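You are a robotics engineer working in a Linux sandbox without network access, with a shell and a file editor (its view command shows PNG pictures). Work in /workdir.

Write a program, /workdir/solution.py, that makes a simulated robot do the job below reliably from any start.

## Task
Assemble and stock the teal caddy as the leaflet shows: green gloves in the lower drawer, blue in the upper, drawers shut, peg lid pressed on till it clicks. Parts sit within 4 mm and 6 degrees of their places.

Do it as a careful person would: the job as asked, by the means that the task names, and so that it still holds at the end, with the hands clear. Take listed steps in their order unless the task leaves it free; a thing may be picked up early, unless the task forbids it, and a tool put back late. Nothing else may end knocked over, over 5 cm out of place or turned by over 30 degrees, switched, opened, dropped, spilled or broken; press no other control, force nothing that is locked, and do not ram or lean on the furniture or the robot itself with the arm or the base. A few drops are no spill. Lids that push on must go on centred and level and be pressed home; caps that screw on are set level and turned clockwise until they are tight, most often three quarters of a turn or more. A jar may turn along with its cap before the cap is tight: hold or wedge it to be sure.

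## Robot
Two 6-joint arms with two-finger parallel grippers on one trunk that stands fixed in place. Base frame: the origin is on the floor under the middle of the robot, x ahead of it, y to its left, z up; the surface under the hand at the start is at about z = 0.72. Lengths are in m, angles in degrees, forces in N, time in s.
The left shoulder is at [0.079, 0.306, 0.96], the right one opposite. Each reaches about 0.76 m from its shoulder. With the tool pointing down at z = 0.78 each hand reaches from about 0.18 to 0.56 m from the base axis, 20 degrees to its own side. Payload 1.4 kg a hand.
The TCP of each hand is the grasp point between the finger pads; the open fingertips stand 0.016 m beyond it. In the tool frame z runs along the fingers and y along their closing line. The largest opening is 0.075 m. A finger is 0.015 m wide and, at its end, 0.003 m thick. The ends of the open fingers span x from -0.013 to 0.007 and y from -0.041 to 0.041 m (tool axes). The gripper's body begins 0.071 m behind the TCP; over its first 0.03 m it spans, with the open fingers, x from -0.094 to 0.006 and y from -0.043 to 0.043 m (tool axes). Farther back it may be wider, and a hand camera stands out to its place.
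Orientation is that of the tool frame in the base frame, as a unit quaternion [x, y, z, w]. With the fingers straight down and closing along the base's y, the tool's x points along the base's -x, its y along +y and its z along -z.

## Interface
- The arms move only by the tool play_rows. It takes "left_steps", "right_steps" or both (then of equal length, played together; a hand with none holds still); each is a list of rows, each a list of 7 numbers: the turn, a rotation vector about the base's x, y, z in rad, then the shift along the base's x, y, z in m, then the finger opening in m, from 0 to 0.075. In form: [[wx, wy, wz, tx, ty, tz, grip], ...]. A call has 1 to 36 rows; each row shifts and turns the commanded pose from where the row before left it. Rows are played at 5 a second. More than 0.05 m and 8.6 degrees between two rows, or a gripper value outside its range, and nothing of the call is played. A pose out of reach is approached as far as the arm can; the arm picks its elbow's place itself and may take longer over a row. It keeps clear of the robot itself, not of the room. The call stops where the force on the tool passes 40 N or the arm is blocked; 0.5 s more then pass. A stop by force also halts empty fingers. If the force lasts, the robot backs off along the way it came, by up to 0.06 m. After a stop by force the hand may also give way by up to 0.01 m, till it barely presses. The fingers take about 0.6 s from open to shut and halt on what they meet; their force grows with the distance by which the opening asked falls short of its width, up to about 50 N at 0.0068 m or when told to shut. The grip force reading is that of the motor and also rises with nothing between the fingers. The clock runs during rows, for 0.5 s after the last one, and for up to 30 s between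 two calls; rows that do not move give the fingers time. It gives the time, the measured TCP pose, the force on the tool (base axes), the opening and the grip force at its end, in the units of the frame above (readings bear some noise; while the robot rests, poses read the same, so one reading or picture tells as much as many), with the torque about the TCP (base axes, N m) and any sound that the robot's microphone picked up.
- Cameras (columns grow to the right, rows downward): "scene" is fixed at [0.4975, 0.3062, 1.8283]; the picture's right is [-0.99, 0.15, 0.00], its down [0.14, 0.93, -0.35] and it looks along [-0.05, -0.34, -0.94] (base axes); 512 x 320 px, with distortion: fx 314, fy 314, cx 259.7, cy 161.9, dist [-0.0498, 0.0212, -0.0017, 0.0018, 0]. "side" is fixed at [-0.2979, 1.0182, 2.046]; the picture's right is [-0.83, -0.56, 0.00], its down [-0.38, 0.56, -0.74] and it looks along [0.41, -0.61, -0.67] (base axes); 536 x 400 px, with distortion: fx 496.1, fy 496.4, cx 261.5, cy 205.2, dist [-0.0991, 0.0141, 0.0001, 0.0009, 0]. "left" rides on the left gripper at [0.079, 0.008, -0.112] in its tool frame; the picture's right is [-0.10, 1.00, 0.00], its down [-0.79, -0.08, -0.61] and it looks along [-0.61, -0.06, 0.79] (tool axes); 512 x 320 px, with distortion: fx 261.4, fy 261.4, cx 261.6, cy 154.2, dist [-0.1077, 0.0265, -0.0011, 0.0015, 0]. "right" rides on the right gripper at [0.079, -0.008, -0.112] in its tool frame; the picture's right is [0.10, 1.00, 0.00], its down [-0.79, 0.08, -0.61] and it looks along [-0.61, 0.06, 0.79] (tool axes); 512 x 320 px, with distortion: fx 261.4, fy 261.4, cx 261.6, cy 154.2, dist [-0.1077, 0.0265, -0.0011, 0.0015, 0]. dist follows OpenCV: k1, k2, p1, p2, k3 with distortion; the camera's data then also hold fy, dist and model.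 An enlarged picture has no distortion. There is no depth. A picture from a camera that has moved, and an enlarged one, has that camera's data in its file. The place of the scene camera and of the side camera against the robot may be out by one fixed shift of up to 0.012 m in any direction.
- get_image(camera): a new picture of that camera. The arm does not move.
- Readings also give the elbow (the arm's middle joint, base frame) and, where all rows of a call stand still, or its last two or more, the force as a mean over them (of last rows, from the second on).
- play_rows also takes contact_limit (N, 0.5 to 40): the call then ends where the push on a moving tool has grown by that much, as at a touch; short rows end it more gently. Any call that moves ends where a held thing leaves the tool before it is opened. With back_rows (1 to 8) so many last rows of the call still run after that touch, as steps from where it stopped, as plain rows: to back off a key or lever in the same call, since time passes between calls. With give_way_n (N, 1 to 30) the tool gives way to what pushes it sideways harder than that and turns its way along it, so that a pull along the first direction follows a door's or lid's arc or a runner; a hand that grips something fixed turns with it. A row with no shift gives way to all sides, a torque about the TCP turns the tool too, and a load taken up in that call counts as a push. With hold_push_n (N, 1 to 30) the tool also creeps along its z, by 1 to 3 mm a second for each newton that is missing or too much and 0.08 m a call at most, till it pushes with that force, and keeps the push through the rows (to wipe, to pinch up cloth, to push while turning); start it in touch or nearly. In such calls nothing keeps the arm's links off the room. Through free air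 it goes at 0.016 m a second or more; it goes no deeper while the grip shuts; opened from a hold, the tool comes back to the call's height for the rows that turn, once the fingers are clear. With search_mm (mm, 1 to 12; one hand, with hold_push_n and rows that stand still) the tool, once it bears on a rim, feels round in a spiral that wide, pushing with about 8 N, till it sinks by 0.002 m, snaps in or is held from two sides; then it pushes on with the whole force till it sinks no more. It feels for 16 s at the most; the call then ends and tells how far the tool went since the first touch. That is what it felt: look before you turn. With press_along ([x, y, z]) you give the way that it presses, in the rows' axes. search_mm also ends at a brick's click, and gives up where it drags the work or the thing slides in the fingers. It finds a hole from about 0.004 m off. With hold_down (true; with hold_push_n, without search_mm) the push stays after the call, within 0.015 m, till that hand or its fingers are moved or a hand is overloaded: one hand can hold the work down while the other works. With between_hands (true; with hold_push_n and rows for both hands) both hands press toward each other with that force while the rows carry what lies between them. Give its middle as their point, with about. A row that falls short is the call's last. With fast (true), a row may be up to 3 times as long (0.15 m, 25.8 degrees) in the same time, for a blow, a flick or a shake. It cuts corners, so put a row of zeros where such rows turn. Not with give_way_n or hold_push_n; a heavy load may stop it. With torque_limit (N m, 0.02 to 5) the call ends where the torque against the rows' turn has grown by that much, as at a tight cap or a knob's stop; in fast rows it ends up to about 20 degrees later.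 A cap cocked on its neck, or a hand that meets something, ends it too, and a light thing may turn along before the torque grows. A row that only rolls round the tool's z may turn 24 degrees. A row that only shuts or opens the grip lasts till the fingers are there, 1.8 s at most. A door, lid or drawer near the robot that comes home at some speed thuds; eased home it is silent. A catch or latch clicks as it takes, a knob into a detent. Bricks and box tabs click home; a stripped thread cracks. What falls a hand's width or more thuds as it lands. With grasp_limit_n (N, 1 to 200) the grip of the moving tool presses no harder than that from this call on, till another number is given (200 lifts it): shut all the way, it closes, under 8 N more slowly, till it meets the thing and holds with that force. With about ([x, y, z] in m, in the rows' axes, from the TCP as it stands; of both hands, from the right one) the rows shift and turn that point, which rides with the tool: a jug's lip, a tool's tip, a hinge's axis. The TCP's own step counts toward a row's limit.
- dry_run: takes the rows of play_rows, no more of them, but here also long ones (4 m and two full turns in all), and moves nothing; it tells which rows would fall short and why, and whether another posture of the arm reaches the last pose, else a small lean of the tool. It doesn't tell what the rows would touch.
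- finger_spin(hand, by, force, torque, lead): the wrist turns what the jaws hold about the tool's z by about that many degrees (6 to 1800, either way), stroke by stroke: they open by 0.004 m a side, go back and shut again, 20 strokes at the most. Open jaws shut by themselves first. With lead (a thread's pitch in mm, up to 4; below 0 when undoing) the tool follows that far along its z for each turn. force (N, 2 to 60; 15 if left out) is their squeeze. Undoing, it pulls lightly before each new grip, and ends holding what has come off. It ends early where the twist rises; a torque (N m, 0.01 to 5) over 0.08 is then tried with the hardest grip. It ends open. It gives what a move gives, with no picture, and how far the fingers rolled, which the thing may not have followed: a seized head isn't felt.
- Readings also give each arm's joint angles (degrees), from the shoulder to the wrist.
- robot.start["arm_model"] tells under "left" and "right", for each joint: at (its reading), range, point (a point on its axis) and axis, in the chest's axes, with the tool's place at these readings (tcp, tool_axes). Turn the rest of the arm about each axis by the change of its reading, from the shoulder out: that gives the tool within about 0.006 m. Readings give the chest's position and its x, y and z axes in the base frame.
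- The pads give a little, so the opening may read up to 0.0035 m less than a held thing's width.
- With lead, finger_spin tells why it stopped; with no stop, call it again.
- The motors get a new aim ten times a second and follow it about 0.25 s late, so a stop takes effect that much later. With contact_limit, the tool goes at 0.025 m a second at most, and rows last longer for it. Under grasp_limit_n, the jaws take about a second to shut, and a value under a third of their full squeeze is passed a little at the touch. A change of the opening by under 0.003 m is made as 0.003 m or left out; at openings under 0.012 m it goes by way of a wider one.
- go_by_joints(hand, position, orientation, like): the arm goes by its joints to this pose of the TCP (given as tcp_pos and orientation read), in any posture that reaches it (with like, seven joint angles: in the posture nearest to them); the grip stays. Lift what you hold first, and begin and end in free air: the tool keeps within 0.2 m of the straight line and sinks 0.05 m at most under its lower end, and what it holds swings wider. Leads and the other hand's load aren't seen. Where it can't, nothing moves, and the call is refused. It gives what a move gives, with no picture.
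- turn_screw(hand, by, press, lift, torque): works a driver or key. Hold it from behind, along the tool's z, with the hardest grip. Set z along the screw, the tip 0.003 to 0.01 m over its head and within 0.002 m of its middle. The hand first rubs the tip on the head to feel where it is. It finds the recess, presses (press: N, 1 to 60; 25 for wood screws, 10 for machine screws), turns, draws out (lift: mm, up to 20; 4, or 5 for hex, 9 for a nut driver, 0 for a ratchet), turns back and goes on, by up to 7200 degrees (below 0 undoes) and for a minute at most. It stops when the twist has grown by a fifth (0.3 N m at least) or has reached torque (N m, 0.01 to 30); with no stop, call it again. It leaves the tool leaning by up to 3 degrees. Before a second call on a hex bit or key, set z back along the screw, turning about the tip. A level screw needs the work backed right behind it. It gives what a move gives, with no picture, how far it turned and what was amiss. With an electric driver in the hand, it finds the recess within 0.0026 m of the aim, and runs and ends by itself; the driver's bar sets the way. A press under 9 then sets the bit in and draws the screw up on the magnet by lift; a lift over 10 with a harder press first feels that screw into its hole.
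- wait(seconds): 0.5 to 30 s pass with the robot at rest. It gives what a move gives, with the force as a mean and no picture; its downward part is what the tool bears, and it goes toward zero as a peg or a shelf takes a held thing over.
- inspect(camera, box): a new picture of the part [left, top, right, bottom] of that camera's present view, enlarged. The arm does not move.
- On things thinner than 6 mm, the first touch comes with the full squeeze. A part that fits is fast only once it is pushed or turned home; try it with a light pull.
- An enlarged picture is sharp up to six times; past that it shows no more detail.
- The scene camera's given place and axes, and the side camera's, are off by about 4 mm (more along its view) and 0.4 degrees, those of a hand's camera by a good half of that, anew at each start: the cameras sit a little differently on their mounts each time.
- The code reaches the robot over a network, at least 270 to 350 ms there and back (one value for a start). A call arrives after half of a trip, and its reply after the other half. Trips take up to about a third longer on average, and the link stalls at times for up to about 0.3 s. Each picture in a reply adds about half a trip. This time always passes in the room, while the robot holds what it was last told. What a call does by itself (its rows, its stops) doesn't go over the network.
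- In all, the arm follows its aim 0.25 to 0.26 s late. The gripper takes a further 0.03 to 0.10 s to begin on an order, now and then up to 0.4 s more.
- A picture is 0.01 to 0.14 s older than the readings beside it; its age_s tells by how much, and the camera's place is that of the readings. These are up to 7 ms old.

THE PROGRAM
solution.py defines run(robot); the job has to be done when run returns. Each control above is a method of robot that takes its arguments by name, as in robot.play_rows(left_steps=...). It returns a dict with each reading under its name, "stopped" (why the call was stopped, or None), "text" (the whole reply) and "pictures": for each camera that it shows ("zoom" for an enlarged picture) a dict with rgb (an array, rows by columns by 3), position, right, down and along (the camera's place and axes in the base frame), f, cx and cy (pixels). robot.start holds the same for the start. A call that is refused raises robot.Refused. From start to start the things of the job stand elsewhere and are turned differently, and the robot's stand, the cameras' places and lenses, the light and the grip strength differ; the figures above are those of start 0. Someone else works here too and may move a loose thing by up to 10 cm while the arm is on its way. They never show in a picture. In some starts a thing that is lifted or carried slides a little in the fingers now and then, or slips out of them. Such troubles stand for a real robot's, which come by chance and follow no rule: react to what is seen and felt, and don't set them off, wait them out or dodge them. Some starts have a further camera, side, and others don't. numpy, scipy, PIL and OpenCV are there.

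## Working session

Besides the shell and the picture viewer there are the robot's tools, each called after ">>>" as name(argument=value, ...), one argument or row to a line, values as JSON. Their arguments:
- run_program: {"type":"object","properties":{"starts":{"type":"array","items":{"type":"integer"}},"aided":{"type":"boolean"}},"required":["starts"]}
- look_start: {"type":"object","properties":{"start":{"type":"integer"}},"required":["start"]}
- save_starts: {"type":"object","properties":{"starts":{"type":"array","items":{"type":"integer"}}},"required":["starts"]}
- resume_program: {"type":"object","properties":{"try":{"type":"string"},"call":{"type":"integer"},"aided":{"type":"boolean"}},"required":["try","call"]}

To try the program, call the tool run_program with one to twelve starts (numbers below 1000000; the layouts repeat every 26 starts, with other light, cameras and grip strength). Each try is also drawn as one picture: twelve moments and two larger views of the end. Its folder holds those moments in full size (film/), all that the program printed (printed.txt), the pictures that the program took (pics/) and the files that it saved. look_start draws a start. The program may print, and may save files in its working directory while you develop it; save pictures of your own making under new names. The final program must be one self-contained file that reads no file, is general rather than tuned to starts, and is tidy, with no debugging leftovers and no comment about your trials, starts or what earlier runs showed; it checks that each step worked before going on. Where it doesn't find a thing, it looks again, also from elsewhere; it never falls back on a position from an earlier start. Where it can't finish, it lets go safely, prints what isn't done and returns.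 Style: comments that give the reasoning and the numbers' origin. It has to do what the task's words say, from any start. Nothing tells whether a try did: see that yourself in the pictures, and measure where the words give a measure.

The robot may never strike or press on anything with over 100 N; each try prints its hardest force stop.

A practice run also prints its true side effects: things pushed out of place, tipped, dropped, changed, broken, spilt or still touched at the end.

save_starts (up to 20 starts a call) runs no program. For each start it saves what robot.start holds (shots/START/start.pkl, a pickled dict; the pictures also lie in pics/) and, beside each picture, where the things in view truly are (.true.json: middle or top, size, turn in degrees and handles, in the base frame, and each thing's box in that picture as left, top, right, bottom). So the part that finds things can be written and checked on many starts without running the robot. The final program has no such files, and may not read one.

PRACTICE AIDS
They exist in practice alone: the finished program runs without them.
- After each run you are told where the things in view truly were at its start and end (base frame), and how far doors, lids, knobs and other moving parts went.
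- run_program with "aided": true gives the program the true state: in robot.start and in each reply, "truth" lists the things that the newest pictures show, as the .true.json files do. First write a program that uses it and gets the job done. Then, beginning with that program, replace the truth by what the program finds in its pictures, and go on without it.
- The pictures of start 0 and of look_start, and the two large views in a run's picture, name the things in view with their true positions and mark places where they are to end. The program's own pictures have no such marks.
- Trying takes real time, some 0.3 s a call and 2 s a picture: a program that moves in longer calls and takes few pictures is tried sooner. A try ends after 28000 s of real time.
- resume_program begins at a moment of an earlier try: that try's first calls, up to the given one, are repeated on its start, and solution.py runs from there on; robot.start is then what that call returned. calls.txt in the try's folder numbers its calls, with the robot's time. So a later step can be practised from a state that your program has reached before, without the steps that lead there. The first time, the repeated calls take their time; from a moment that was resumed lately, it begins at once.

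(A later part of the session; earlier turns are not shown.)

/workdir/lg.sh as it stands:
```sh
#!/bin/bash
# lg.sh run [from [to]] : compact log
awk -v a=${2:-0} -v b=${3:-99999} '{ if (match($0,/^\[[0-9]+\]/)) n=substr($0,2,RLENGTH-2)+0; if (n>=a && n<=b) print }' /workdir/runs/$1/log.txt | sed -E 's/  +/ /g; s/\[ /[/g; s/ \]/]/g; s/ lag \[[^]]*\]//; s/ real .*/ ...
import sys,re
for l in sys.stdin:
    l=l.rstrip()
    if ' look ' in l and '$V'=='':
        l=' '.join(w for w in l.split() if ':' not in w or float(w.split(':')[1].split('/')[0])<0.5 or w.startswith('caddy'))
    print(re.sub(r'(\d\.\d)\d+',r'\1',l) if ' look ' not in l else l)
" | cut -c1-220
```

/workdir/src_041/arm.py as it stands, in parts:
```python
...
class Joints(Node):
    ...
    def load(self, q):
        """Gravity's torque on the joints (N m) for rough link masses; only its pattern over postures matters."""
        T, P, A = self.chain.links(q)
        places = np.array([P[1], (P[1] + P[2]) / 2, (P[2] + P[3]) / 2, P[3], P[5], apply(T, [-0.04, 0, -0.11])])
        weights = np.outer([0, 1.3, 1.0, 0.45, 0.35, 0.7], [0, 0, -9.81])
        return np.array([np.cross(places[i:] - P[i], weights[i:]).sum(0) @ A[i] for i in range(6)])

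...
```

>>> run_program(
  starts=[261,262,263,264,265,266,267,268,269,270,271,272],
  aided=true,
)

```text
start 261: the program ran to its end; ended at 1096 s after 511 calls; force stops 0; side effects: none; picture: runs/041_start261/film.png
truly, at the start (base frame, m): long divider middle [0.62, -0.31, 0.753], turned 0.0 degrees; short divider middle [0.455, -0.17, 0.747], turned -90.0 degrees; short divider middle [0.455, -0.212, 0.747], turned -90.0 degrees; short divider middle [0.455, -0.254, 0.747], turned -90.0 degrees; white drawer middle [0.615, 0.22, 0.746], turned -90.0 degrees; white drawer middle [0.615, 0.093, 0.746], turned -90.0 degrees; green glove bundle middle [0.43, 0.225, 0.734], turned -90.0 degrees; blue glove bundle middle [0.43, 0.13, 0.734], turned -90.0 degrees; plaster tape roll middle [0.405, 0.05, 0.736], turned -90.0 degrees; pink lotion bottle middle [0.48, -0.435, 0.78], turned -90.0 degrees; red dressing carton middle [0.48, -0.355, 0.764], turned -90.0 degrees; brown antiseptic bottle middle [0.395, -0.305, 0.763], turned -90.0 degrees; yellow cotton bud tub middle [0.395, -0.37, 0.764], turned -90.0 degrees; purple gauze roll middle [0.395, -0.44, 0.761], turned -90.0 degrees; peg lid middle [0.625, -0.41, 0.746], turned -90.0 degrees; grey parts tray middle [0.53, -0.105, 0.729], turned -90.0 degrees
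truly, at the end (base frame, m): long divider middle [0.583, -0.157, 0.757], turned 90.0 degrees; short divider middle [0.546, -0.184, 0.751], turned -90.0 degrees; short divider middle [0.62, -0.158, 0.751], turned -90.0 degrees; short divider middle [0.547, -0.132, 0.751], turned -90.0 degrees; white drawer middle [0.573, -0.029, 0.75], turned -90.0 degrees; white drawer middle [0.573, -0.03, 0.8], turned -91.0 degrees; green glove bundle middle [0.582, -0.03, 0.742], turned -90.0 degrees; blue glove bundle middle [0.581, -0.028, 0.792], turned -91.0 degrees; plaster tape roll middle [0.584, -0.031, 0.846], turned -91.0 degrees; pink lotion bottle middle [0.623, -0.119, 0.784], turned -91.0 degrees; red dressing carton middle [0.62, -0.197, 0.768], turned -90.0 degrees; brown antiseptic bottle middle [0.547, -0.107, 0.767], turned -91.0 degrees; yellow cotton bud tub middle [0.545, -0.159, 0.768], turned -91.0 degrees; purple gauze roll middle [0.545, -0.208, 0.765], turned -90.0 degrees; peg lid middle [0.584, -0.03, 0.847], turned -91.0 degrees

start 262: the program ran to its end; ended at 1271 s after 618 calls; force stops 0; side effects: none; picture: runs/041_start262/film.png
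truly, at the start (base frame, m): long divider middle [0.67, -0.36, 0.753], turned 0.0 degrees; short divider middle [0.505, -0.22, 0.747], turned -90.0 degrees; short divider middle [0.505, -0.262, 0.747], turned -90.0 degrees; short divider middle [0.505, -0.304, 0.747], turned -90.0 degrees; white drawer middle [0.665, 0.17, 0.746], turned -90.0 degrees; white drawer middle [0.665, 0.043, 0.746], turned -90.0 degrees; green glove bundle middle [0.48, 0.175, 0.734], turned -90.0 degrees; blue glove bundle middle [0.48, 0.08, 0.734], turned -90.0 degrees; plaster tape roll middle [0.455, 0.0, 0.736], turned -90.0 degrees; pink lotion bottle middle [0.53, -0.485, 0.78], turned -90.0 degrees; red dressing carton middle [0.53, -0.405, 0.764], turned -90.0 degrees; brown antiseptic bottle middle [0.445, -0.355, 0.763], turned -90.0 degrees; yellow cotton bud tub middle [0.445, -0.42, 0.764], turned -90.0 degrees; purple gauze roll middle [0.445, -0.49, 0.761], turned -90.0 degrees; peg lid middle [0.675, -0.46, 0.746], turned -90.0 degrees
truly, at the end (base frame, m): long divider middle [0.63, -0.207, 0.757], turned 90.0 degrees; short divider middle [0.667, -0.206, 0.751], turned -90.0 degrees; short divider middle [0.593, -0.18, 0.751], turned -90.0 degrees; short divider middle [0.592, -0.231, 0.751], turned -90.0 degrees; white drawer middle [0.619, -0.077, 0.8], turned -91.0 degrees; white drawer middle [0.619, -0.077, 0.75], turned -91.0 degrees; green glove bundle middle [0.628, -0.075, 0.742], turned -89.0 degrees; blue glove bundle middle [0.63, -0.075, 0.792], turned -91.0 degrees; plaster tape roll middle [0.629, -0.077, 0.846], turned -91.0 degrees; pink lotion bottle middle [0.67, -0.166, 0.784], turned -90.0 degrees; red dressing carton middle [0.666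, -0.245, 0.768], turned -90.0 degrees; brown antiseptic bottle middle [0.593, -0.155, 0.767], turned -90.0 degrees; yellow cotton bud tub middle [0.59, -0.207, 0.768], turned -90.0 degrees; purple gauze roll middle [0.593, -0.257, 0.765], turned -90.0 degrees; peg lid middle [0.63, -0.078, 0.847], turned -91.0 degrees
Attempt 1 at the green gloves: the right arm was stopped: stopped in row 6 (right hand): the held thing left the tool; the commanded pose is now the measured one.
Attempt 2 at the green gloves: the right arm was stopped: stopped in row 6 (right hand): the held thing left the tool; the commanded pose is now the measured one.
Attempt 1 at the upper drawer: the left arm was stopped: stopped in row 6 (left hand): the held thing left the tool; the commanded pose is now the measured one.

start 263: the program ran to its end; ended at 1124 s after 539 calls; force stops 0; side effects: none; picture: runs/041_start263/film.png
truly, at the start (base frame, m): long divider middle [0.62, -0.31, 0.753], turned 0.0 degrees; short divider middle [0.455, -0.17, 0.747], turned -90.0 degrees; short divider middle [0.455, -0.212, 0.747], turned -90.0 degrees; short divider middle [0.455, -0.254, 0.747], turned -90.0 degrees; white drawer middle [0.615, 0.22, 0.746], turned -90.0 degrees; white drawer middle [0.615, 0.093, 0.746], turned -90.0 degrees; green glove bundle middle [0.43, 0.225, 0.734], turned -90.0 degrees; blue glove bundle middle [0.43, 0.13, 0.734], turned -90.0 degrees; plaster tape roll middle [0.405, 0.05, 0.736], turned -90.0 degrees; pink lotion bottle middle [0.48, -0.435, 0.78], turned -90.0 degrees; red dressing carton middle [0.48, -0.355, 0.764], turned -90.0 degrees; brown antiseptic bottle middle [0.395, -0.305, 0.763], turned -90.0 degrees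; yellow cotton bud tub middle [0.395, -0.37, 0.764], turned -90.0 degrees; purple gauze roll middle [0.395, -0.44, 0.761], turned -90.0 degrees; peg lid middle [0.625, -0.41, 0.746], turned -90.0 degrees; packet of large gloves middle [0.661, 0.392, 0.723], its own corners [[0.548, 0.299, 0.721], [0.663, 0.305, 0.72], [0.663, 0.48, 0.72], [0.549, 0.484, 0.726]], 75% lying open
truly, at the end (base frame, m): long divider middle [0.602, -0.148, 0.757], turned 90.0 degrees; short divider middle [0.566, -0.173, 0.751], turned -90.0 degrees; short divider middle [0.64, -0.148, 0.751], turned -90.0 degrees; short divider middle [0.566, -0.122, 0.751], turned -90.0 degrees; white drawer middle [0.591, -0.02, 0.8], turned -90.0 degrees; white drawer middle [0.591, -0.021, 0.75], turned -90.0 degrees; green glove bundle middle [0.601, -0.018, 0.742], turned -89.0 degrees; blue glove bundle middle [0.602, -0.016, 0.792], turned -91.0 degrees; plaster tape roll middle [0.602, -0.02, 0.846], turned -90.0 degrees; pink lotion bottle middle [0.638, -0.107, 0.784], turned -90.0 degrees; red dressing carton middle [0.639, -0.184, 0.768], turned -90.0 degrees; brown antiseptic bottle middle [0.566, -0.098, 0.767], turned -91.0 degrees; yellow cotton bud tub middle [0.563, -0.148, 0.768], turned -90.0 degrees; purple gauze roll middle [0.563, -0.198, 0.765], turned -90.0 degrees; peg lid middle [0.603, -0.019, 0.847], turned -90.0 degrees
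Attempt 1 at the lower drawer: the drawer is not where it was.

start 264: the program ran to its end; ended at 1212 s after 571 calls; force stops 0; side effects: none; picture: runs/041_start264/film.png
truly, at the start (base frame, m): long divider middle [0.62, -0.26, 0.753], turned 0.0 degrees; short divider middle [0.455, -0.12, 0.747], turned -90.0 degrees; short divider middle [0.455, -0.162, 0.747], turned -90.0 degrees; short divider middle [0.455, -0.204, 0.747], turned -90.0 degrees; white drawer middle [0.615, 0.27, 0.746], turned -90.0 degrees; white drawer middle [0.615, 0.143, 0.746], turned -90.0 degrees; green glove bundle middle [0.43, 0.275, 0.734], turned -90.0 degrees; blue glove bundle middle [0.43, 0.18, 0.734], turned -90.0 degrees; plaster tape roll middle [0.405, 0.1, 0.736], turned -90.0 degrees; pink lotion bottle middle [0.48, -0.385, 0.78], turned -90.0 degrees; red dressing carton middle [0.48, -0.305, 0.764], turned -90.0 degrees; brown antiseptic bottle middle [0.395, -0.255, 0.763], turned -90.0 degrees; yellow cotton bud tub middle [0.395, -0.32, 0.764], turned -90.0 degrees; purple gauze roll middle [0.395, -0.39, 0.761], turned -90.0 degrees; peg lid middle [0.625, -0.36, 0.746], turned -90.0 degrees; packet of large gloves middle [0.661, 0.442, 0.723], its own corners [[0.548, 0.349, 0.721], [0.663, 0.355, 0.72], [0.663, 0.53, 0.72], [0.549, 0.534, 0.726]], 75% lying open
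truly, at the end (base frame, m): long divider middle [0.585, -0.109, 0.757], turned 90.0 degrees; short divider middle [0.621, -0.11, 0.751], turned -90.0 degrees; short divider middle [0.547, -0.136, 0.751], turned -90.0 degrees; short divider middle [0.549, -0.083, 0.751], turned -90.0 degrees; white drawer middle [0.574, 0.018, 0.8], turned -90.0 degrees; white drawer middle [0.574, 0.02, 0.75], turned -90.0 degrees; green glove bundle middle [0.583, 0.02, 0.742], turned -90.0 degrees; blue glove bundle middle [0.587, 0.021, 0.792], turned -91.0 degrees; plaster tape roll middle [0.585, 0.02, 0.846], turned -90.0 degrees; pink lotion bottle middle [0.622, -0.069, 0.784], turned -90.0 degrees; red dressing carton middle [0.622, -0.147, 0.768], turned -90.0 degrees; brown antiseptic bottle middle [0.548, -0.057, 0.767], turned -91.0 degrees; yellow cotton bud tub middle [0.547, -0.11, 0.768], turned -90.0 degrees; purple gauze roll middle [0.546, -0.159, 0.765], turned -90.0 degrees; peg lid middle [0.585, 0.019, 0.847], turned -91.0 degrees
Attempt 1 at the green gloves: the left arm was stopped: stopped in row 8 (left hand): the held thing left the tool; the commanded pose is now the measured one.

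start 265: the program ran to its end; ended at 1085 s after 494 calls; force stops 0; side effects: none; picture: runs/041_start265/film.png
truly, at the start (base frame, m): long divider middle [0.62, -0.21, 0.753], turned 0.0 degrees; short divider middle [0.455, -0.07, 0.747], turned -90.0 degrees; short divider middle [0.455, -0.112, 0.747], turned -90.0 degrees; short divider middle [0.455, -0.154, 0.747], turned -90.0 degrees; white drawer middle [0.615, 0.32, 0.746], turned -90.0 degrees; white drawer middle [0.615, 0.193, 0.746], turned -90.0 degrees; green glove bundle middle [0.43, 0.325, 0.734], turned -90.0 degrees; blue glove bundle middle [0.43, 0.23, 0.734], turned -90.0 degrees; plaster tape roll middle [0.405, 0.15, 0.736], turned -90.0 degrees; pink lotion bottle middle [0.48, -0.335, 0.78], turned -90.0 degrees; red dressing carton middle [0.48, -0.255, 0.764], turned -90.0 degrees; brown antiseptic bottle middle [0.395, -0.205, 0.763], turned -90.0 degrees; yellow cotton bud tub middle [0.395, -0.27, 0.764], turned -90.0 degrees; purple gauze roll middle [0.395, -0.34, 0.761], turned -90.0 degrees; peg lid middle [0.625, -0.31, 0.746], turned -90.0 degrees; grey parts tray middle [0.53, -0.005, 0.729], turned -90.0 degrees
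truly, at the end (base frame, m): long divider middle [0.586, -0.072, 0.757], turned 91.0 degrees; short divider middle [0.623, -0.073, 0.751], turned -89.0 degrees; short divider middle [0.55, -0.099, 0.751], turned -89.0 degrees; short divider middle [0.549, -0.047, 0.751], turned -89.0 degrees; white drawer middle [0.572, 0.054, 0.75], turned -90.0 degrees; white drawer middle [0.572, 0.055, 0.8], turned -89.0 degrees; green glove bundle middle [0.583, 0.056, 0.742], turned -89.0 degrees; blue glove bundle middle [0.585, 0.055, 0.792], turned -89.0 degrees; plaster tape roll middle [0.584, 0.057, 0.846], turned -90.0 degrees; pink lotion bottle middle [0.621, -0.034, 0.784], turned -89.0 degrees; red dressing carton middle [0.624, -0.109, 0.768], turned -90.0 degrees; brown antiseptic bottle middle [0.548, -0.022, 0.767], turned -90.0 degrees; yellow cotton bud tub middle [0.548, -0.074, 0.768], turned -89.0 degrees; purple gauze roll middle [0.549, -0.126, 0.765], turned -90.0 degrees; peg lid middle [0.583, 0.056, 0.847], turned -89.0 degrees

start 266: the program ran to its end; ended at 1121 s after 524 calls; force stops 0; side effects: none; picture: runs/041_start266/film.png
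truly, at the start (base frame, m): long divider middle [0.67, -0.31, 0.753], turned 0.0 degrees; short divider middle [0.505, -0.17, 0.747], turned -90.0 degrees; short divider middle [0.505, -0.212, 0.747], turned -90.0 degrees; short divider middle [0.505, -0.254, 0.747], turned -90.0 degrees; white drawer middle [0.665, 0.22, 0.746], turned -90.0 degrees; white drawer middle [0.665, 0.093, 0.746], turned -90.0 degrees; green glove bundle middle [0.48, 0.225, 0.734], turned -90.0 degrees; blue glove bundle middle [0.48, 0.13, 0.734], turned -90.0 degrees; plaster tape roll middle [0.455, 0.05, 0.736], turned -90.0 degrees; pink lotion bottle middle [0.53, -0.435, 0.78], turned -90.0 degrees; red dressing carton middle [0.53, -0.355, 0.764], turned -90.0 degrees; brown antiseptic bottle middle [0.445, -0.305, 0.763], turned -90.0 degrees; yellow cotton bud tub middle [0.445, -0.37, 0.764], turned -90.0 degrees; purple gauze roll middle [0.445, -0.44, 0.761], turned -90.0 degrees; peg lid middle [0.675, -0.41, 0.746], turned -90.0 degrees
truly, at the end (base frame, m): long divider middle [0.638, -0.154, 0.757], turned 91.0 degrees; short divider middle [0.676, -0.154, 0.751], turned -89.0 degrees; short divider middle [0.602, -0.182, 0.751], turned -89.0 degrees; short divider middle [0.602, -0.129, 0.751], turned -88.0 degrees; white drawer middle [0.623, -0.025, 0.8], turned -89.0 degrees; white drawer middle [0.624, -0.025, 0.75], turned -89.0 degrees; green glove bundle middle [0.632, -0.025, 0.742], turned -88.0 degrees; blue glove bundle middle [0.634, -0.025, 0.792], turned -89.0 degrees; plaster tape roll middle [0.634, -0.025, 0.846], turned -89.0 degrees; pink lotion bottle middle [0.676, -0.115, 0.784], turned -89.0 degrees; red dressing carton middle [0.677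, -0.192, 0.768], turned -88.0 degrees; brown antiseptic bottle middle [0.599, -0.103, 0.767], turned -89.0 degrees; yellow cotton bud tub middle [0.599, -0.157, 0.768], turned -89.0 degrees; purple gauze roll middle [0.603, -0.208, 0.765], turned -90.0 degrees; peg lid middle [0.635, -0.026, 0.847], turned -89.0 degrees

start 267: the program ran to its end; ended at 1107 s after 510 calls; force stops 0; side effects: none; picture: runs/041_start267/film.png
truly, at the start (base frame, m): long divider middle [0.67, -0.21, 0.753], turned 0.0 degrees; short divider middle [0.505, -0.07, 0.747], turned -90.0 degrees; short divider middle [0.505, -0.112, 0.747], turned -90.0 degrees; short divider middle [0.505, -0.154, 0.747], turned -90.0 degrees; white drawer middle [0.665, 0.32, 0.746], turned -90.0 degrees; white drawer middle [0.665, 0.193, 0.746], turned -90.0 degrees; green glove bundle middle [0.48, 0.325, 0.734], turned -90.0 degrees; blue glove bundle middle [0.48, 0.23, 0.734], turned -90.0 degrees; plaster tape roll middle [0.455, 0.15, 0.736], turned -90.0 degrees; pink lotion bottle middle [0.53, -0.335, 0.78], turned -90.0 degrees; red dressing carton middle [0.53, -0.255, 0.764], turned -90.0 degrees; brown antiseptic bottle middle [0.445, -0.205, 0.763], turned -90.0 degrees; yellow cotton bud tub middle [0.445, -0.27, 0.764], turned -90.0 degrees; purple gauze roll middle [0.445, -0.34, 0.761], turned -90.0 degrees; peg lid middle [0.675, -0.31, 0.746], turned -90.0 degrees; grey parts tray middle [0.58, -0.005, 0.729], turned -90.0 degrees
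truly, at the end (base frame, m): long divider middle [0.635, -0.084, 0.757], turned 90.0 degrees; short divider middle [0.598, -0.11, 0.751], turned -90.0 degrees; short divider middle [0.672, -0.083, 0.751], turned -89.0 degrees; short divider middle [0.598, -0.057, 0.751], turned -90.0 degrees; white drawer middle [0.623, 0.047, 0.8], turned -90.0 degrees; white drawer middle [0.624, 0.045, 0.75], turned -90.0 degrees; green glove bundle middle [0.634, 0.047, 0.742], turned -87.0 degrees; blue glove bundle middle [0.633, 0.045, 0.792], turned -90.0 degrees; plaster tape roll middle [0.635, 0.045, 0.846], turned -90.0 degrees; pink lotion bottle middle [0.673, -0.043, 0.784], turned -90.0 degrees; red dressing carton middle [0.671, -0.12, 0.768], turned -90.0 degrees; brown antiseptic bottle middle [0.597, -0.03, 0.767], turned -90.0 degrees; yellow cotton bud tub middle [0.597, -0.084, 0.768], turned -90.0 degrees; purple gauze roll middle [0.599, -0.134, 0.765], turned -90.0 degrees; peg lid middle [0.635, 0.045, 0.847], turned -90.0 degrees

start 268: the program ran to its end; ended at 1139 s after 544 calls; force stops 0; side effects: none; picture: runs/041_start268/film.png
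truly, at the start (base frame, m): long divider middle [0.67, -0.21, 0.753], turned 0.0 degrees; short divider middle [0.505, -0.07, 0.747], turned -90.0 degrees; short divider middle [0.505, -0.112, 0.747], turned -90.0 degrees; short divider middle [0.505, -0.154, 0.747], turned -90.0 degrees; white drawer middle [0.665, 0.32, 0.746], turned -90.0 degrees; white drawer middle [0.665, 0.193, 0.746], turned -90.0 degrees; green glove bundle middle [0.48, 0.325, 0.734], turned -90.0 degrees; blue glove bundle middle [0.48, 0.23, 0.734], turned -90.0 degrees; plaster tape roll middle [0.455, 0.15, 0.736], turned -90.0 degrees; pink lotion bottle middle [0.53, -0.335, 0.78], turned -90.0 degrees; red dressing carton middle [0.53, -0.255, 0.764], turned -90.0 degrees; brown antiseptic bottle middle [0.445, -0.205, 0.763], turned -90.0 degrees; yellow cotton bud tub middle [0.445, -0.27, 0.764], turned -90.0 degrees; purple gauze roll middle [0.445, -0.34, 0.761], turned -90.0 degrees; peg lid middle [0.675, -0.31, 0.746], turned -90.0 degrees; grey parts tray middle [0.58, -0.005, 0.729], turned -90.0 degrees
truly, at the end (base frame, m): long divider middle [0.631, -0.081, 0.757], turned 90.0 degrees; short divider middle [0.594, -0.055, 0.751], turned -90.0 degrees; short divider middle [0.668, -0.08, 0.751], turned -90.0 degrees; short divider middle [0.594, -0.107, 0.751], turned -90.0 degrees; white drawer middle [0.618, 0.05, 0.75], turned -90.0 degrees; white drawer middle [0.619, 0.049, 0.8], turned -90.0 degrees; green glove bundle middle [0.627, 0.049, 0.742], turned -90.0 degrees; blue glove bundle middle [0.63, 0.046, 0.792], turned -90.0 degrees; plaster tape roll middle [0.63, 0.049, 0.846], turned -88.0 degrees; pink lotion bottle middle [0.667, -0.04,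 0.784], turned -90.0 degrees; red dressing carton middle [0.668, -0.116, 0.768], turned -90.0 degrees; brown antiseptic bottle middle [0.593, -0.029, 0.767], turned -90.0 degrees; yellow cotton bud tub middle [0.593, -0.08, 0.768], turned -90.0 degrees; purple gauze roll middle [0.594, -0.133, 0.765], turned -90.0 degrees; peg lid middle [0.63, 0.048, 0.847], turned -90.0 degrees

start 269: the program ran to its end; ended at 1216 s after 532 calls; force stops 0; side effects: none; picture: runs/041_start269/film.png
truly, at the start (base frame, m): long divider middle [0.62, -0.21, 0.753], turned 0.0 degrees; short divider middle [0.455, -0.07, 0.747], turned -90.0 degrees; short divider middle [0.455, -0.112, 0.747], turned -90.0 degrees; short divider middle [0.455, -0.154, 0.747], turned -90.0 degrees; white drawer middle [0.615, 0.32, 0.746], turned -90.0 degrees; white drawer middle [0.615, 0.193, 0.746], turned -90.0 degrees; green glove bundle middle [0.43, 0.325, 0.734], turned -90.0 degrees; blue glove bundle middle [0.43, 0.23, 0.734], turned -90.0 degrees; plaster tape roll middle [0.405, 0.15, 0.736], turned -90.0 degrees; pink lotion bottle middle [0.48, -0.335, 0.78], turned -90.0 degrees; red dressing carton middle [0.48, -0.255, 0.764], turned -90.0 degrees; brown antiseptic bottle middle [0.395, -0.205, 0.763], turned -90.0 degrees; yellow cotton bud tub middle [0.395, -0.27, 0.764], turned -90.0 degrees; purple gauze roll middle [0.395, -0.34, 0.761], turned -90.0 degrees; peg lid middle [0.625, -0.31, 0.746], turned -90.0 degrees; grey parts tray middle [0.53, -0.005, 0.729], turned -90.0 degrees
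truly, at the end (base frame, m): long divider middle [0.595, -0.075, 0.757], turned 90.0 degrees; short divider middle [0.632, -0.076, 0.751], turned -90.0 degrees; short divider middle [0.558, -0.049, 0.751], turned -90.0 degrees; short divider middle [0.557, -0.101, 0.751], turned -91.0 degrees; white drawer middle [0.584, 0.055, 0.8], turned -90.0 degrees; white drawer middle [0.584, 0.052, 0.75], turned -90.0 degrees; green glove bundle middle [0.593, 0.053, 0.742], turned -90.0 degrees; blue glove bundle middle [0.594, 0.052, 0.792], turned -91.0 degrees; plaster tape roll middle [0.595, 0.053, 0.846], turned -90.0 degrees; pink lotion bottle middle [0.632, -0.037, 0.784], turned -90.0 degrees; red dressing carton middle [0.631, -0.114, 0.768], turned -90.0 degrees; brown antiseptic bottle middle [0.56, -0.025, 0.767], turned -90.0 degrees; yellow cotton bud tub middle [0.557, -0.076, 0.768], turned -90.0 degrees; purple gauze roll middle [0.558, -0.127, 0.765], turned -88.0 degrees; peg lid middle [0.595, 0.053, 0.847], turned -90.0 degrees
Attempt 1 at the upper drawer: the left arm was stopped: stopped in row 5 (left hand): the held thing left the tool; the commanded pose is now the measured one.

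start 270: the program ran to its end; ended at 1080 s after 494 calls; force stops 0; side effects: none; picture: runs/041_start270/film.png
truly, at the start (base frame, m): long divider middle [0.57, -0.21, 0.753], turned 0.0 degrees; short divider middle [0.405, -0.07, 0.747], turned -90.0 degrees; short divider middle [0.405, -0.112, 0.747], turned -90.0 degrees; short divider middle [0.405, -0.154, 0.747], turned -90.0 degrees; white drawer middle [0.565, 0.32, 0.746], turned -90.0 degrees; white drawer middle [0.565, 0.193, 0.746], turned -90.0 degrees; green glove bundle middle [0.38, 0.325, 0.734], turned -90.0 degrees; blue glove bundle middle [0.38, 0.23, 0.734], turned -90.0 degrees; plaster tape roll middle [0.355, 0.15, 0.736], turned -90.0 degrees; pink lotion bottle middle [0.43, -0.335, 0.78], turned -90.0 degrees; red dressing carton middle [0.43, -0.255, 0.764], turned -90.0 degrees; brown antiseptic bottle middle [0.345, -0.205, 0.763], turned -90.0 degrees; yellow cotton bud tub middle [0.345, -0.27, 0.764], turned -90.0 degrees; purple gauze roll middle [0.345, -0.34, 0.761], turned -90.0 degrees; peg lid middle [0.575, -0.31, 0.746], turned -90.0 degrees; grey parts tray middle [0.48, -0.005, 0.729], turned -90.0 degrees
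truly, at the end (base frame, m): long divider middle [0.582, -0.081, 0.757], turned 89.0 degrees; short divider middle [0.545, -0.106, 0.751], turned -91.0 degrees; short divider middle [0.619, -0.081, 0.751], turned -91.0 degrees; short divider middle [0.546, -0.054, 0.751], turned -91.0 degrees; white drawer middle [0.572, 0.047, 0.75], turned -91.0 degrees; white drawer middle [0.572, 0.048, 0.8], turned -91.0 degrees; green glove bundle middle [0.582, 0.048, 0.742], turned -90.0 degrees; blue glove bundle middle [0.582, 0.047, 0.792], turned -91.0 degrees; plaster tape roll middle [0.583, 0.048, 0.846], turned -92.0 degrees; pink lotion bottle middle [0.621, -0.041, 0.784], turned -91.0 degrees; red dressing carton middle [0.619, -0.119, 0.768], turned -91.0 degrees; brown antiseptic bottle middle [0.546, -0.026, 0.767], turned -91.0 degrees; yellow cotton bud tub middle [0.544, -0.08, 0.768], turned -91.0 degrees; purple gauze roll middle [0.544, -0.132, 0.765], turned -91.0 degrees; peg lid middle [0.583, 0.048, 0.847], turned -91.0 degrees

start 271: the program ran to its end; ended at 1086 s after 513 calls; force stops 0; side effects: none; picture: runs/041_start271/film.png
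truly, at the start (base frame, m): long divider middle [0.62, -0.31, 0.753], turned 0.0 degrees; short divider middle [0.455, -0.17, 0.747], turned -90.0 degrees; short divider middle [0.455, -0.212, 0.747], turned -90.0 degrees; short divider middle [0.455, -0.254, 0.747], turned -90.0 degrees; white drawer middle [0.615, 0.22, 0.746], turned -90.0 degrees; white drawer middle [0.615, 0.093, 0.746], turned -90.0 degrees; green glove bundle middle [0.43, 0.225, 0.734], turned -90.0 degrees; blue glove bundle middle [0.43, 0.13, 0.734], turned -90.0 degrees; plaster tape roll middle [0.405, 0.05, 0.736], turned -90.0 degrees; pink lotion bottle middle [0.48, -0.435, 0.78], turned -90.0 degrees; red dressing carton middle [0.48, -0.355, 0.764], turned -90.0 degrees; brown antiseptic bottle middle [0.395, -0.305, 0.763], turned -90.0 degrees; yellow cotton bud tub middle [0.395, -0.37, 0.764], turned -90.0 degrees; purple gauze roll middle [0.395, -0.44, 0.761], turned -90.0 degrees; peg lid middle [0.625, -0.41, 0.746], turned -90.0 degrees; grey parts tray middle [0.53, -0.105, 0.729], turned -90.0 degrees
truly, at the end (base frame, m): long divider middle [0.589, -0.156, 0.757], turned 89.0 degrees; short divider middle [0.626, -0.156, 0.751], turned -90.0 degrees; short divider middle [0.551, -0.181, 0.751], turned -90.0 degrees; short divider middle [0.552, -0.13, 0.751], turned -91.0 degrees; white drawer middle [0.578, -0.026, 0.75], turned -91.0 degrees; white drawer middle [0.578, -0.028, 0.8], turned -91.0 degrees; green glove bundle middle [0.585, -0.027, 0.742], turned -90.0 degrees; blue glove bundle middle [0.587, -0.025, 0.792], turned -90.0 degrees; plaster tape roll middle [0.59, -0.027, 0.846], turned -92.0 degrees; pink lotion bottle middle [0.626,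 -0.116, 0.784], turned -91.0 degrees; red dressing carton middle [0.625, -0.194, 0.768], turned -91.0 degrees; brown antiseptic bottle middle [0.552, -0.106, 0.767], turned -91.0 degrees; yellow cotton bud tub middle [0.551, -0.156, 0.768], turned -91.0 degrees; purple gauze roll middle [0.551, -0.208, 0.765], turned -91.0 degrees; peg lid middle [0.589, -0.027, 0.847], turned -90.0 degrees

start 272: the program ran to its end; ended at 1281 s after 603 calls; force stops 0; side effects: none; picture: runs/041_start272/film.png
truly, at the start (base frame, m): long divider middle [0.57, -0.21, 0.753], turned 0.0 degrees; short divider middle [0.405, -0.07, 0.747], turned -90.0 degrees; short divider middle [0.405, -0.112, 0.747], turned -90.0 degrees; short divider middle [0.405, -0.154, 0.747], turned -90.0 degrees; white drawer middle [0.565, 0.32, 0.746], turned -90.0 degrees; white drawer middle [0.565, 0.193, 0.746], turned -90.0 degrees; green glove bundle middle [0.38, 0.325, 0.734], turned -90.0 degrees; blue glove bundle middle [0.38, 0.23, 0.734], turned -90.0 degrees; plaster tape roll middle [0.355, 0.15, 0.736], turned -90.0 degrees; pink lotion bottle middle [0.43, -0.335, 0.78], turned -90.0 degrees; red dressing carton middle [0.43, -0.255, 0.764], turned -90.0 degrees; brown antiseptic bottle middle [0.345, -0.205, 0.763], turned -90.0 degrees; yellow cotton bud tub middle [0.345, -0.27, 0.764], turned -90.0 degrees; purple gauze roll middle [0.345, -0.34, 0.761], turned -90.0 degrees; peg lid middle [0.575, -0.31, 0.746], turned -90.0 degrees; grey parts tray middle [0.48, -0.005, 0.729], turned -90.0 degrees
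truly, at the end (base frame, m): long divider middle [0.588, -0.08, 0.757], turned 90.0 degrees; short divider middle [0.626, -0.08, 0.751], turned -90.0 degrees; short divider middle [0.552, -0.105, 0.751], turned -91.0 degrees; short divider middle [0.552, -0.054, 0.751], turned -91.0 degrees; white drawer middle [0.578, 0.047, 0.75], turned -91.0 degrees; white drawer middle [0.578, 0.048, 0.8], turned -91.0 degrees; green glove bundle middle [0.589, 0.049, 0.742], turned -90.0 degrees; blue glove bundle middle [0.587, 0.048, 0.792], turned -90.0 degrees; plaster tape roll middle [0.59, 0.049, 0.846], turned -90.0 degrees; pink lotion bottle middle [0.629, -0.041, 0.784], turned -91.0 degrees; red dressing carton middle [0.626, -0.119, 0.768], turned -90.0 degrees; brown antiseptic bottle middle [0.554, -0.028, 0.767], turned -91.0 degrees; yellow cotton bud tub middle [0.552, -0.082, 0.768], turned -90.0 degrees; purple gauze roll middle [0.552, -0.131, 0.765], turned -90.0 degrees; peg lid middle [0.589, 0.048, 0.847], turned -90.0 degrees
Attempt 1 at the peg lid: the lid does not click.
```

```bash
cd /workdir && ls runs/041_start272 | grep -v '^o[0-9]' | head -50; cat runs/041_start272/printed.txt; tail -3 runs/041_start272/calls.txt; ls *.py
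```

```text
calls.txt
ck029.pkl
ck059.pkl
ck085.pkl
ck115.pkl
ck150.pkl
ck200.pkl
ck218.pkl
ck260.pkl
ck275.pkl
ck350.pkl
ck389.pkl
ck416.pkl
ck451.pkl
ck485.pkl
ck525.pkl
ck563.pkl
ck599.pkl
ck601.pkl
film
film.png
log.txt
looks.pkl
pics
printed.txt
replies.pkl
solution.py
Attempt 1 at the peg lid: the lid does not click.
601 1266.5 s get_image
602 1273.0 s play_rows
603 1280.9 s play_rows
build.py
dev.py
ed.py
lagstat.py
moves.py
off.py
ovs.py
replay.py
sf.py
slips.py
solution.py
sup.py
sv.py
tile.py
tr.py
```

```bash
cd /workdir && ./lg.sh 041_start272 275 390 | grep -v "^\[[0-9]*\] [lr] tcp" | head -90
```

```text
[275] look left caddy:0.89/178 lid:0.45/14
[275] check the blue gloves [0.0 -0.7 0.6 0.0 -0.3 0.4] 0.9/73 off [-2 2 -2] tilt 0
[275] checkpoint the peg lid
[275] plan the peg lid right 0.0 turn 0.0 last 0.0 at [0. 0. 33.] azimuth 50 tilt 55
[275] route top 965.0 ease 0.9
[276] route top 987.1 ease 0.7
[278] look left caddy:0.88/113
[278] watch 0.9 0.9 [552.7 227.7 949.6]
[278] route top 958.7 ease 1.0
[280] look right caddy:0.87/117 short:0.29/13
[282] look right caddy:0.87/81
[284] route top 891.2 ease 1.0
[287] look right caddy:0.91/141
[287] at [-1.1 -2.0 26.0 -0.7 0.5 0.0] in hand [-0.6 0.1 -1.2 0.1 0.1 -0.1] off [-2 2 0] tilt 1
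[290] look right caddy:0.76/173
[290] at [0.0 -2.0 9.0 -0.3 0.1 0.7] in hand [-0.4 0.1 -1.3 0.1 0.1 -0.1] off [-3 1 -1] tilt 0
[293] look right caddy:0.80/180 blue:0.46/9 drawer:0.48/9
[293] at [1.4 -1.5 6.8 -0.2 0.4 -0.8] in hand [-0.6 0.1 -1.2 0.2 0.2 -0.2] off [-3 2 0] tilt 1
[296] look right caddy:0.75/175 drawer:0.48/51
[296] at [1.5 0.7 8.9 0.1 -0.0 0.7] in hand [-0.4 0.1 -1.2 0.2 0.3 -0.2] off [-2 1 0] tilt 0
[299] look right caddy:0.77/182 drawer:0.39/36
[299] at [0.9 -1.5 5.7 -0.1 0.2 0.1] in hand [-0.4 0.1 -1.1 0.2 0.2 -0.2] off [-3 2 0] tilt 0
[302] look right caddy:0.74/155
[302] at [5.1 1.9 5.4 0.7 -0.8 -0.1] in hand [-0.7 0.1 -1.5 0.2 0.2 -0.2] off [-3 3 0] tilt 1
[305] look right caddy:0.78/164 drawer:0.45/44
[305] at [3.2 3.4 5.1 0.7 -0.7 -0.1] in hand [-0.5 0.1 -1.2 0.2 0.2 -0.3] off [-3 2 0] tilt 1
[308] look right caddy:0.79/165 drawer:0.48/44
[308] at [3.6 2.8 5.1 0.5 -0.6 0.1] in hand [-0.5 0.1 -1.1 0.2 0.2 -0.3] off [-3 3 0] tilt 1
[313] look right caddy:0.67/176
[313] at [2.3 1.7 9.7 1.7 -1.4 0.2] in hand [-0.2 0.1 -1.5 0.1 -1.8 -0.2] off [-2 0 0] tilt 3
[316] look right caddy:0.82/163
[316] at [2.8 1.4 15.5 0.4 -0.2 -0.1] in hand [-0.4 0.1 -1.8 0.0 -1.9 -0.3] off [-3 2 0] tilt 1
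[319] look right caddy:0.73/169 drawer:0.49/43
[319] at [0.3 -0.8 8.2 0.1 0.2 0.2] in hand [-0.1 0.1 -2.0 0.0 -1.7 -0.2] off [-2 1 0] tilt 1
[322] look right caddy:0.75/185
[322] at [1.6 -0.2 4.3 0.0 0.2 0.2] in hand [-0.4 0.1 -2.3 -0.0 -1.5 -0.2] off [-3 1 0] tilt 1
[325] look right caddy:0.64/134
[325] at [1.9 2.1 4.3 0.4 -0.3 0.4] in hand [-0.3 0.1 -1.8 -0.0 -1.6 -0.2] off [-3 1 0] tilt 1
[328] look right caddy:0.74/176
[328] at [5.4 3.1 5.2 0.3 -0.9 -0.3] in hand [-0.6 0.1 -1.7 -0.1 -1.7 -0.2] off [-2 3 0] tilt 1
[333] look right caddy:0.70/175 drawer:0.46/40
[333] at [1.3 -0.5 5.3 0.8 -0.8 0.4] in hand [0.2 0.1 -2.0 -0.2 -3.7 -0.2] off [-2 1 0] tilt 2
[336] look right caddy:0.81/163
[336] at [3.1 -0.4 14.5 0.5 -0.6 -0.4] in hand [-0.4 0.1 -2.4 -0.3 -3.9 -0.2] off [-4 2 0] tilt 1
[339] look right caddy:0.79/170 drawer:0.45/36
[339] at [1.0 -0.4 9.5 -0.2 0.3 -0.1] in hand [-0.4 0.1 -2.3 -0.4 -3.7 -0.2] off [-2 2 0] tilt 1
[342] look right caddy:0.77/130 drawer:0.49/36
[342] at [0.6 1.3 4.5 0.4 -0.2 0.4] in hand [-0.3 0.1 -2.5 -0.5 -3.8 -0.1] off [-3 2 0] tilt 1
[345] look right caddy:0.76/178
[345] at [0.9 3.2 4.1 0.6 -0.4 0.7] in hand [-0.2 0.1 -2.5 -0.5 -3.8 -0.1] off [-3 2 0] tilt 1
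[348] look right caddy:0.67/130
[348] at [1.5 2.4 4.1 0.7 -0.1 -0.1] in hand [-0.0 0.2 -2.3 -0.6 -4. -0.1] off [-3 2 0] tilt 1
[350] TROUBLE the lid does not click
[350] checkpoint trouble
[352] route top 985.5 ease 0.7
[353] route top 961.4 ease 1.0
[363] plan the peg lid right 0.0 turn 0.0 last 0.0 at [1.3 1.2 31.5] azimuth 49 tilt 51
[363] route top 968.5 ease 1.0
[365] look left caddy:0.77/137 drawer:0.46/13
[365] watch 0.9 0.9 [523.8 217.5 953.5]
[365] route top 964.9 ease 1.0
[368] look right caddy:0.76/249 red:0.49/21
[368] at [-2.8 7.6 27.4 1.2 -0.3 -0.4] in hand [-0.5 -0.0 0.8 -0.0 -1.9 -0.0] off [-2 2 0] tilt 2
[371] look right caddy:0.56/310
[371] at [0.3 -2.3 6.4 0.0 0.2 0.2] in hand [-0.4 -0. 0.5 -0.0 -1.9 -0.0] off [-2 -1 0] tilt 1
[374] look right caddy:0.77/297 short:0.45/9
[374] at [2.8 -1.6 10.0 -0.2 0.1 -0.2] in hand [-0.4 -0. 0.5 -0.1 -1.9 -0.0] off [-3 2 1] tilt 1
[377] look right caddy:0.72/274 short:0.46/9
[377] at [0.5 -2.5 5.3 -0.2 0.2 -0.2] in hand [-0.1 0. 0.1 -0.1 -1.8 -0.1] off [-2 2 0] tilt 1
[380] look right caddy:0.75/292 short:0.47/9
[380] at [1.7 -0.2 12.6 -0.2 0.0 0.2] in hand [-0.0 0.0 -0.1 -0.2 -1.8 -0.1] off [-3 2 0] tilt 0
[383] look right caddy:0.74/302 short:0.46/9
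[383] at [5.0 2.7 5.1 0.5 -0.9 0.0] in hand [-0.4 0.0 0.1 -0.2 -1.8 -0.1] off [-2 2 0] tilt 2
[386] look right caddy:0.72/311 short:0.38/9
[386] at [0.4 -0.8 1.3 -0.0 0.1 -0.3] in hand [-0.3 0.0 0.3 -0.3 -1.6 -0.2] off [-2 1 0] tilt 0
[389] checkpoint the tape roll
[389] plan the tape roll left 0.0 turn 0.0 last 0.0 at [0. 0. 19.] azimuth -40 tilt 40
[389] route top 967.6 ease 0.8
[390] route top 970.0 ease 1.0
```

View /workdir/runs/041_start262/film.png

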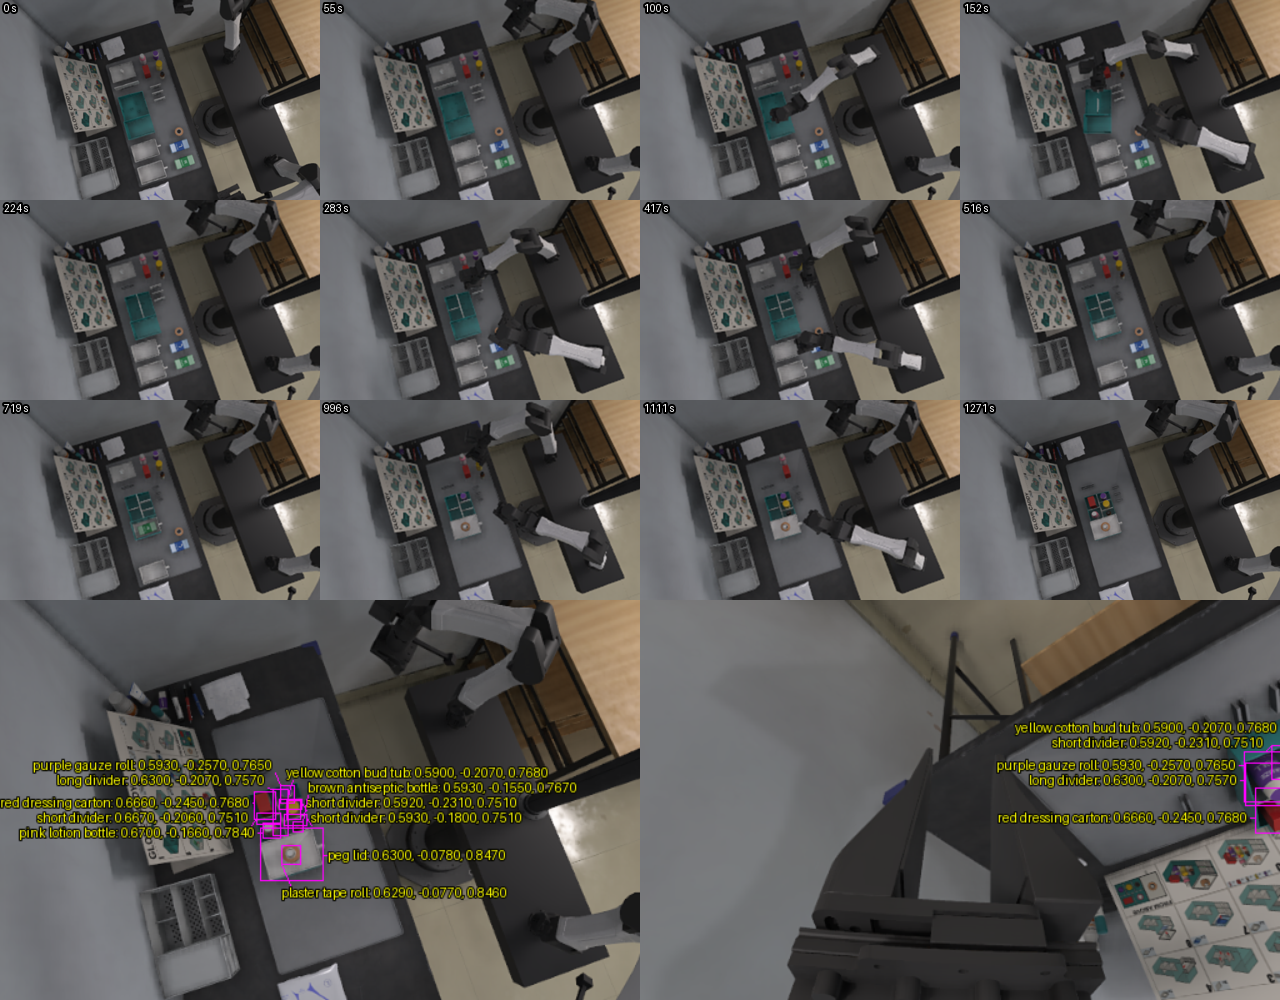

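```bash
cd /workdir && cat > endst.py <<'EOF'
import sys,pickle,glob,numpy as np
def last_truth(d):
    out={}
    with open(d+'/replies.pkl','rb') as f:
        while True:
            try: n,name,kw,r=pickle.load(f)
            except EOFError: break
            t=r.get('truth')
            if t:
                g={}
                for x in t: g.setdefault(x['name'],[]).append(x)
                for k,v in g.items():
                    if len(v)>=len(out.get(k,(0,[]))[1]) or 'divider' not in k and 'drawer' not in k: out[k]=(n,v)
    return out
if __name__=='__main__':
    for d in sys.argv[1:]:
        t=last_truth(d)
        print(d)
        for k,(n,v) in t.items(): print('  ',k,n,[(x['centre'],x['yaw'],x['tilt']) for x in v])
EOF
python3 endst.py runs/041_start263; python3 - <<'EOF'
import json
print(json.dumps(json.load(open('/workdir/shots/0/pics/000_scene.true.json')) if False else '',indent=0)[:100])
import glob
print(glob.glob('/workdir/shots/0/*')+glob.glob('/workdir/shots/0/pics/*'))
EOF
```

```text
runs/041_start263
   long divider 539 [([0.602, -0.148, 0.757], 90.0, 0)]
   short divider 539 [([0.566, -0.173, 0.751], -90.0, 0), ([0.64, -0.148, 0.751], -90.0, 0), ([0.566, -0.122, 0.751], -90.0, 0)]
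   white drawer 539 [([0.591, -0.02, 0.8], -90.0, 0), ([0.591, -0.021, 0.75], -90.0, 0)]
   green glove bundle 539 [([0.601, -0.018, 0.742], -89.0, 0)]
   blue glove bundle 539 [([0.602, -0.016, 0.792], -91.0, 0)]
   plaster tape roll 539 [([0.602, -0.02, 0.846], -90.0, 0)]
   pink lotion bottle 539 [([0.638, -0.107, 0.784], -90.0, 0)]
   red dressing carton 539 [([0.639, -0.184, 0.768], -90.0, 0)]
   brown antiseptic bottle 539 [([0.566, -0.098, 0.767], -91.0, 0)]
   yellow cotton bud tub 539 [([0.563, -0.148, 0.768], -90.0, 0)]
   purple gauze roll 539 [([0.563, -0.198, 0.765], -90.0, 0)]
   peg lid 539 [([0.603, -0.019, 0.847], -90.0, 0)]
""
['/workdir/shots/0/start.pkl', '/workdir/shots/0/pics', '/workdir/shots/0/pics/000_scene.png', '/workdir/shots/0/pics/000_left.json', '/workdir/shots/0/pics/000_left.png', '/workdir/shots/0/pics/000_side.true.json', '/workdir/shots/0/pics/000_scene.json', '/workdir/shots/0/pics/000_scene.true.json', '/workdir/shots/0/pics/000_right.true.json', '/workdir/shots/0/pics/000_right.png', '/workdir/shots/0/pics/000_left.true.json', '/workdir/shots/0/pics/000_side.json', '/workdir/shots/0/pics/000_right.json', '/workdir/shots/0/pics/000_side.png']Traceback (most recent call last):
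  File "/workdir/endst.py", line 19, in <module>
    for k,(n,v) in t.items(): print('  ',k,n,[(x['centre'],x['yaw'],x['tilt']) for x in v])
                                                           ~^^^^^^^
KeyError: 'yaw'
```

```bash
cd /workdir && cat > endst.py <<'EOF'
"""End errors (mm) of aided runs, in the caddy's frame fitted to lid + dividers."""
import sys,pickle,numpy as np
def last_truth(d):
    out={}
    with open(d+'/replies.pkl','rb') as f:
        while True:
            try: n,name,kw,r=pickle.load(f)
            except EOFError: break
            g={}
            for x in r.get('truth') or []: g.setdefault(x['name'],[]).append(x)
            for k,v in g.items():
                if len(v)>=len(out.get(k,[])): out[k]=v
    return out
W={'long':[(0,0)],'short':[(37,0),(-37,-26),(-37,26)],'drawer':[(-11,128.5)]*2,'lid':[(0,128.5)],'green':[(0,128.5)],'blue':[(0,128.5)],'tape':[(0,128.5)],
   'purple':[(-37,-52)],'yellow':[(-37,0)],'brown':[(-37,52)],'red':[(37,-39)],'pink':[(37,39)]}
def errors(t):
    P={k:[np.array(x['centre'][:2])*1000 for n,v in t.items() if k in n.replace('peg lid','lid').split() for x in v] for k in W}
    L=P['long'][0]; A=[];B=[]
    for k in 'long','short','lid':
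        for p in P[k]:
            w=min(W[k],key=lambda w:np.linalg.norm(p-L-w))
            for _ in range(3 if k=='lid' else 1): A.append(w);B.append(p)
    A,B=np.array(A,float),np.array(B); a,b=A.mean(0),B.mean(0)
    H=(A-a).T@(B-b); th=np.arctan2(H[0,1]-H[1,0],H[0,0]+H[1,1]); R=np.array([[np.cos(th),-np.sin(th)],[np.sin(th),np.cos(th)]])
    return {k:[min(((p-b)@R+a-w for w in W[k]),key=np.linalg.norm) for p in P[k]] for k in W}
if __name__=='__main__':
    allr={}
    for d in sys.argv[1:]:
        e=errors(last_truth(d))
        print(d[5:],' '.join(f"{k}({v[0]:.0f},{v[1]:.0f})" for k in W for v in e[k] if np.linalg.norm(v)>2.4))
        for k in W: allr.setdefault(k,[]).extend(v for v in e[k] if np.linalg.norm(v)<15)
    for k,v in allr.items(): print(k,np.mean(v,0).round(1),np.std(v,0).round(1),np.linalg.norm(v,axis=1).max().round(1))
EOF
python3 endst.py runs/041_start2?? runs/036_start23[3-9] runs/036_start24?
```

```text
041_start261 blue(-3,2) pink(3,0)
041_start262 green(-2,3) blue(-0,3) yellow(-3,-1) pink(3,1)
041_start263 blue(-1,3) purple(-3,2) yellow(-3,-0) brown(0,-2) red(-1,3) pink(-2,2)
041_start264 blue(2,2) purple(-1,2)
041_start265 
041_start266 green(-3,1) yellow(-3,-1)
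041_start267 red(-1,2)
041_start268 drawer(-1,2) green(-3,1) red(-0,3)
041_start269 brown(2,-2)
041_start270 
041_start271 green(-4,0) blue(-2,2) brown(0,-2)
041_start272 pink(3,0)
036_start233 blue(-0,-3) brown(3,1) pink(5,-0)
036_start234 blue(-3,0) yellow(-4,1)
036_start235 
036_start236 yellow(-2,-2) pink(2,1)
036_start237 
036_start238 green(-2,-1)
036_start239 green(-3,-0) blue(-4,-2) yellow(-2,-2)
036_start240 green(-12,13) blue(2,3)
036_start241 pink(-2,-3)
036_start242 drawer(-3,0) blue(-1,-3)
036_start243 blue(-2,3) yellow(-3,-1)
long [-0.1 -0. ] [0.4 0.5] 1.1
short [0.1 0.1] [0.4 0.4] 1.3
drawer [-0.6  0.2] [0.7 1. ] 3.1
lid [-0.1 -0.1] [0.1 0.2] 0.4
green [-1.8  0.5] [1.  0.9] 4.1
blue [-0.7  0.2] [1.6 1.8] 4.6
tape [-0.   0.1] [0.9 0.6] 1.9
purple [-0.5  0.4] [1.  1.2] 3.0
yellow [-1.5 -0.5] [1.  0.8] 3.6
brown [ 0.2 -0.2] [1.1 1.3] 2.9
red [-0.1  0.9] [0.6 1. ] 3.3
pink [0.5 0.4] [1.8 1.2] 4.9
```

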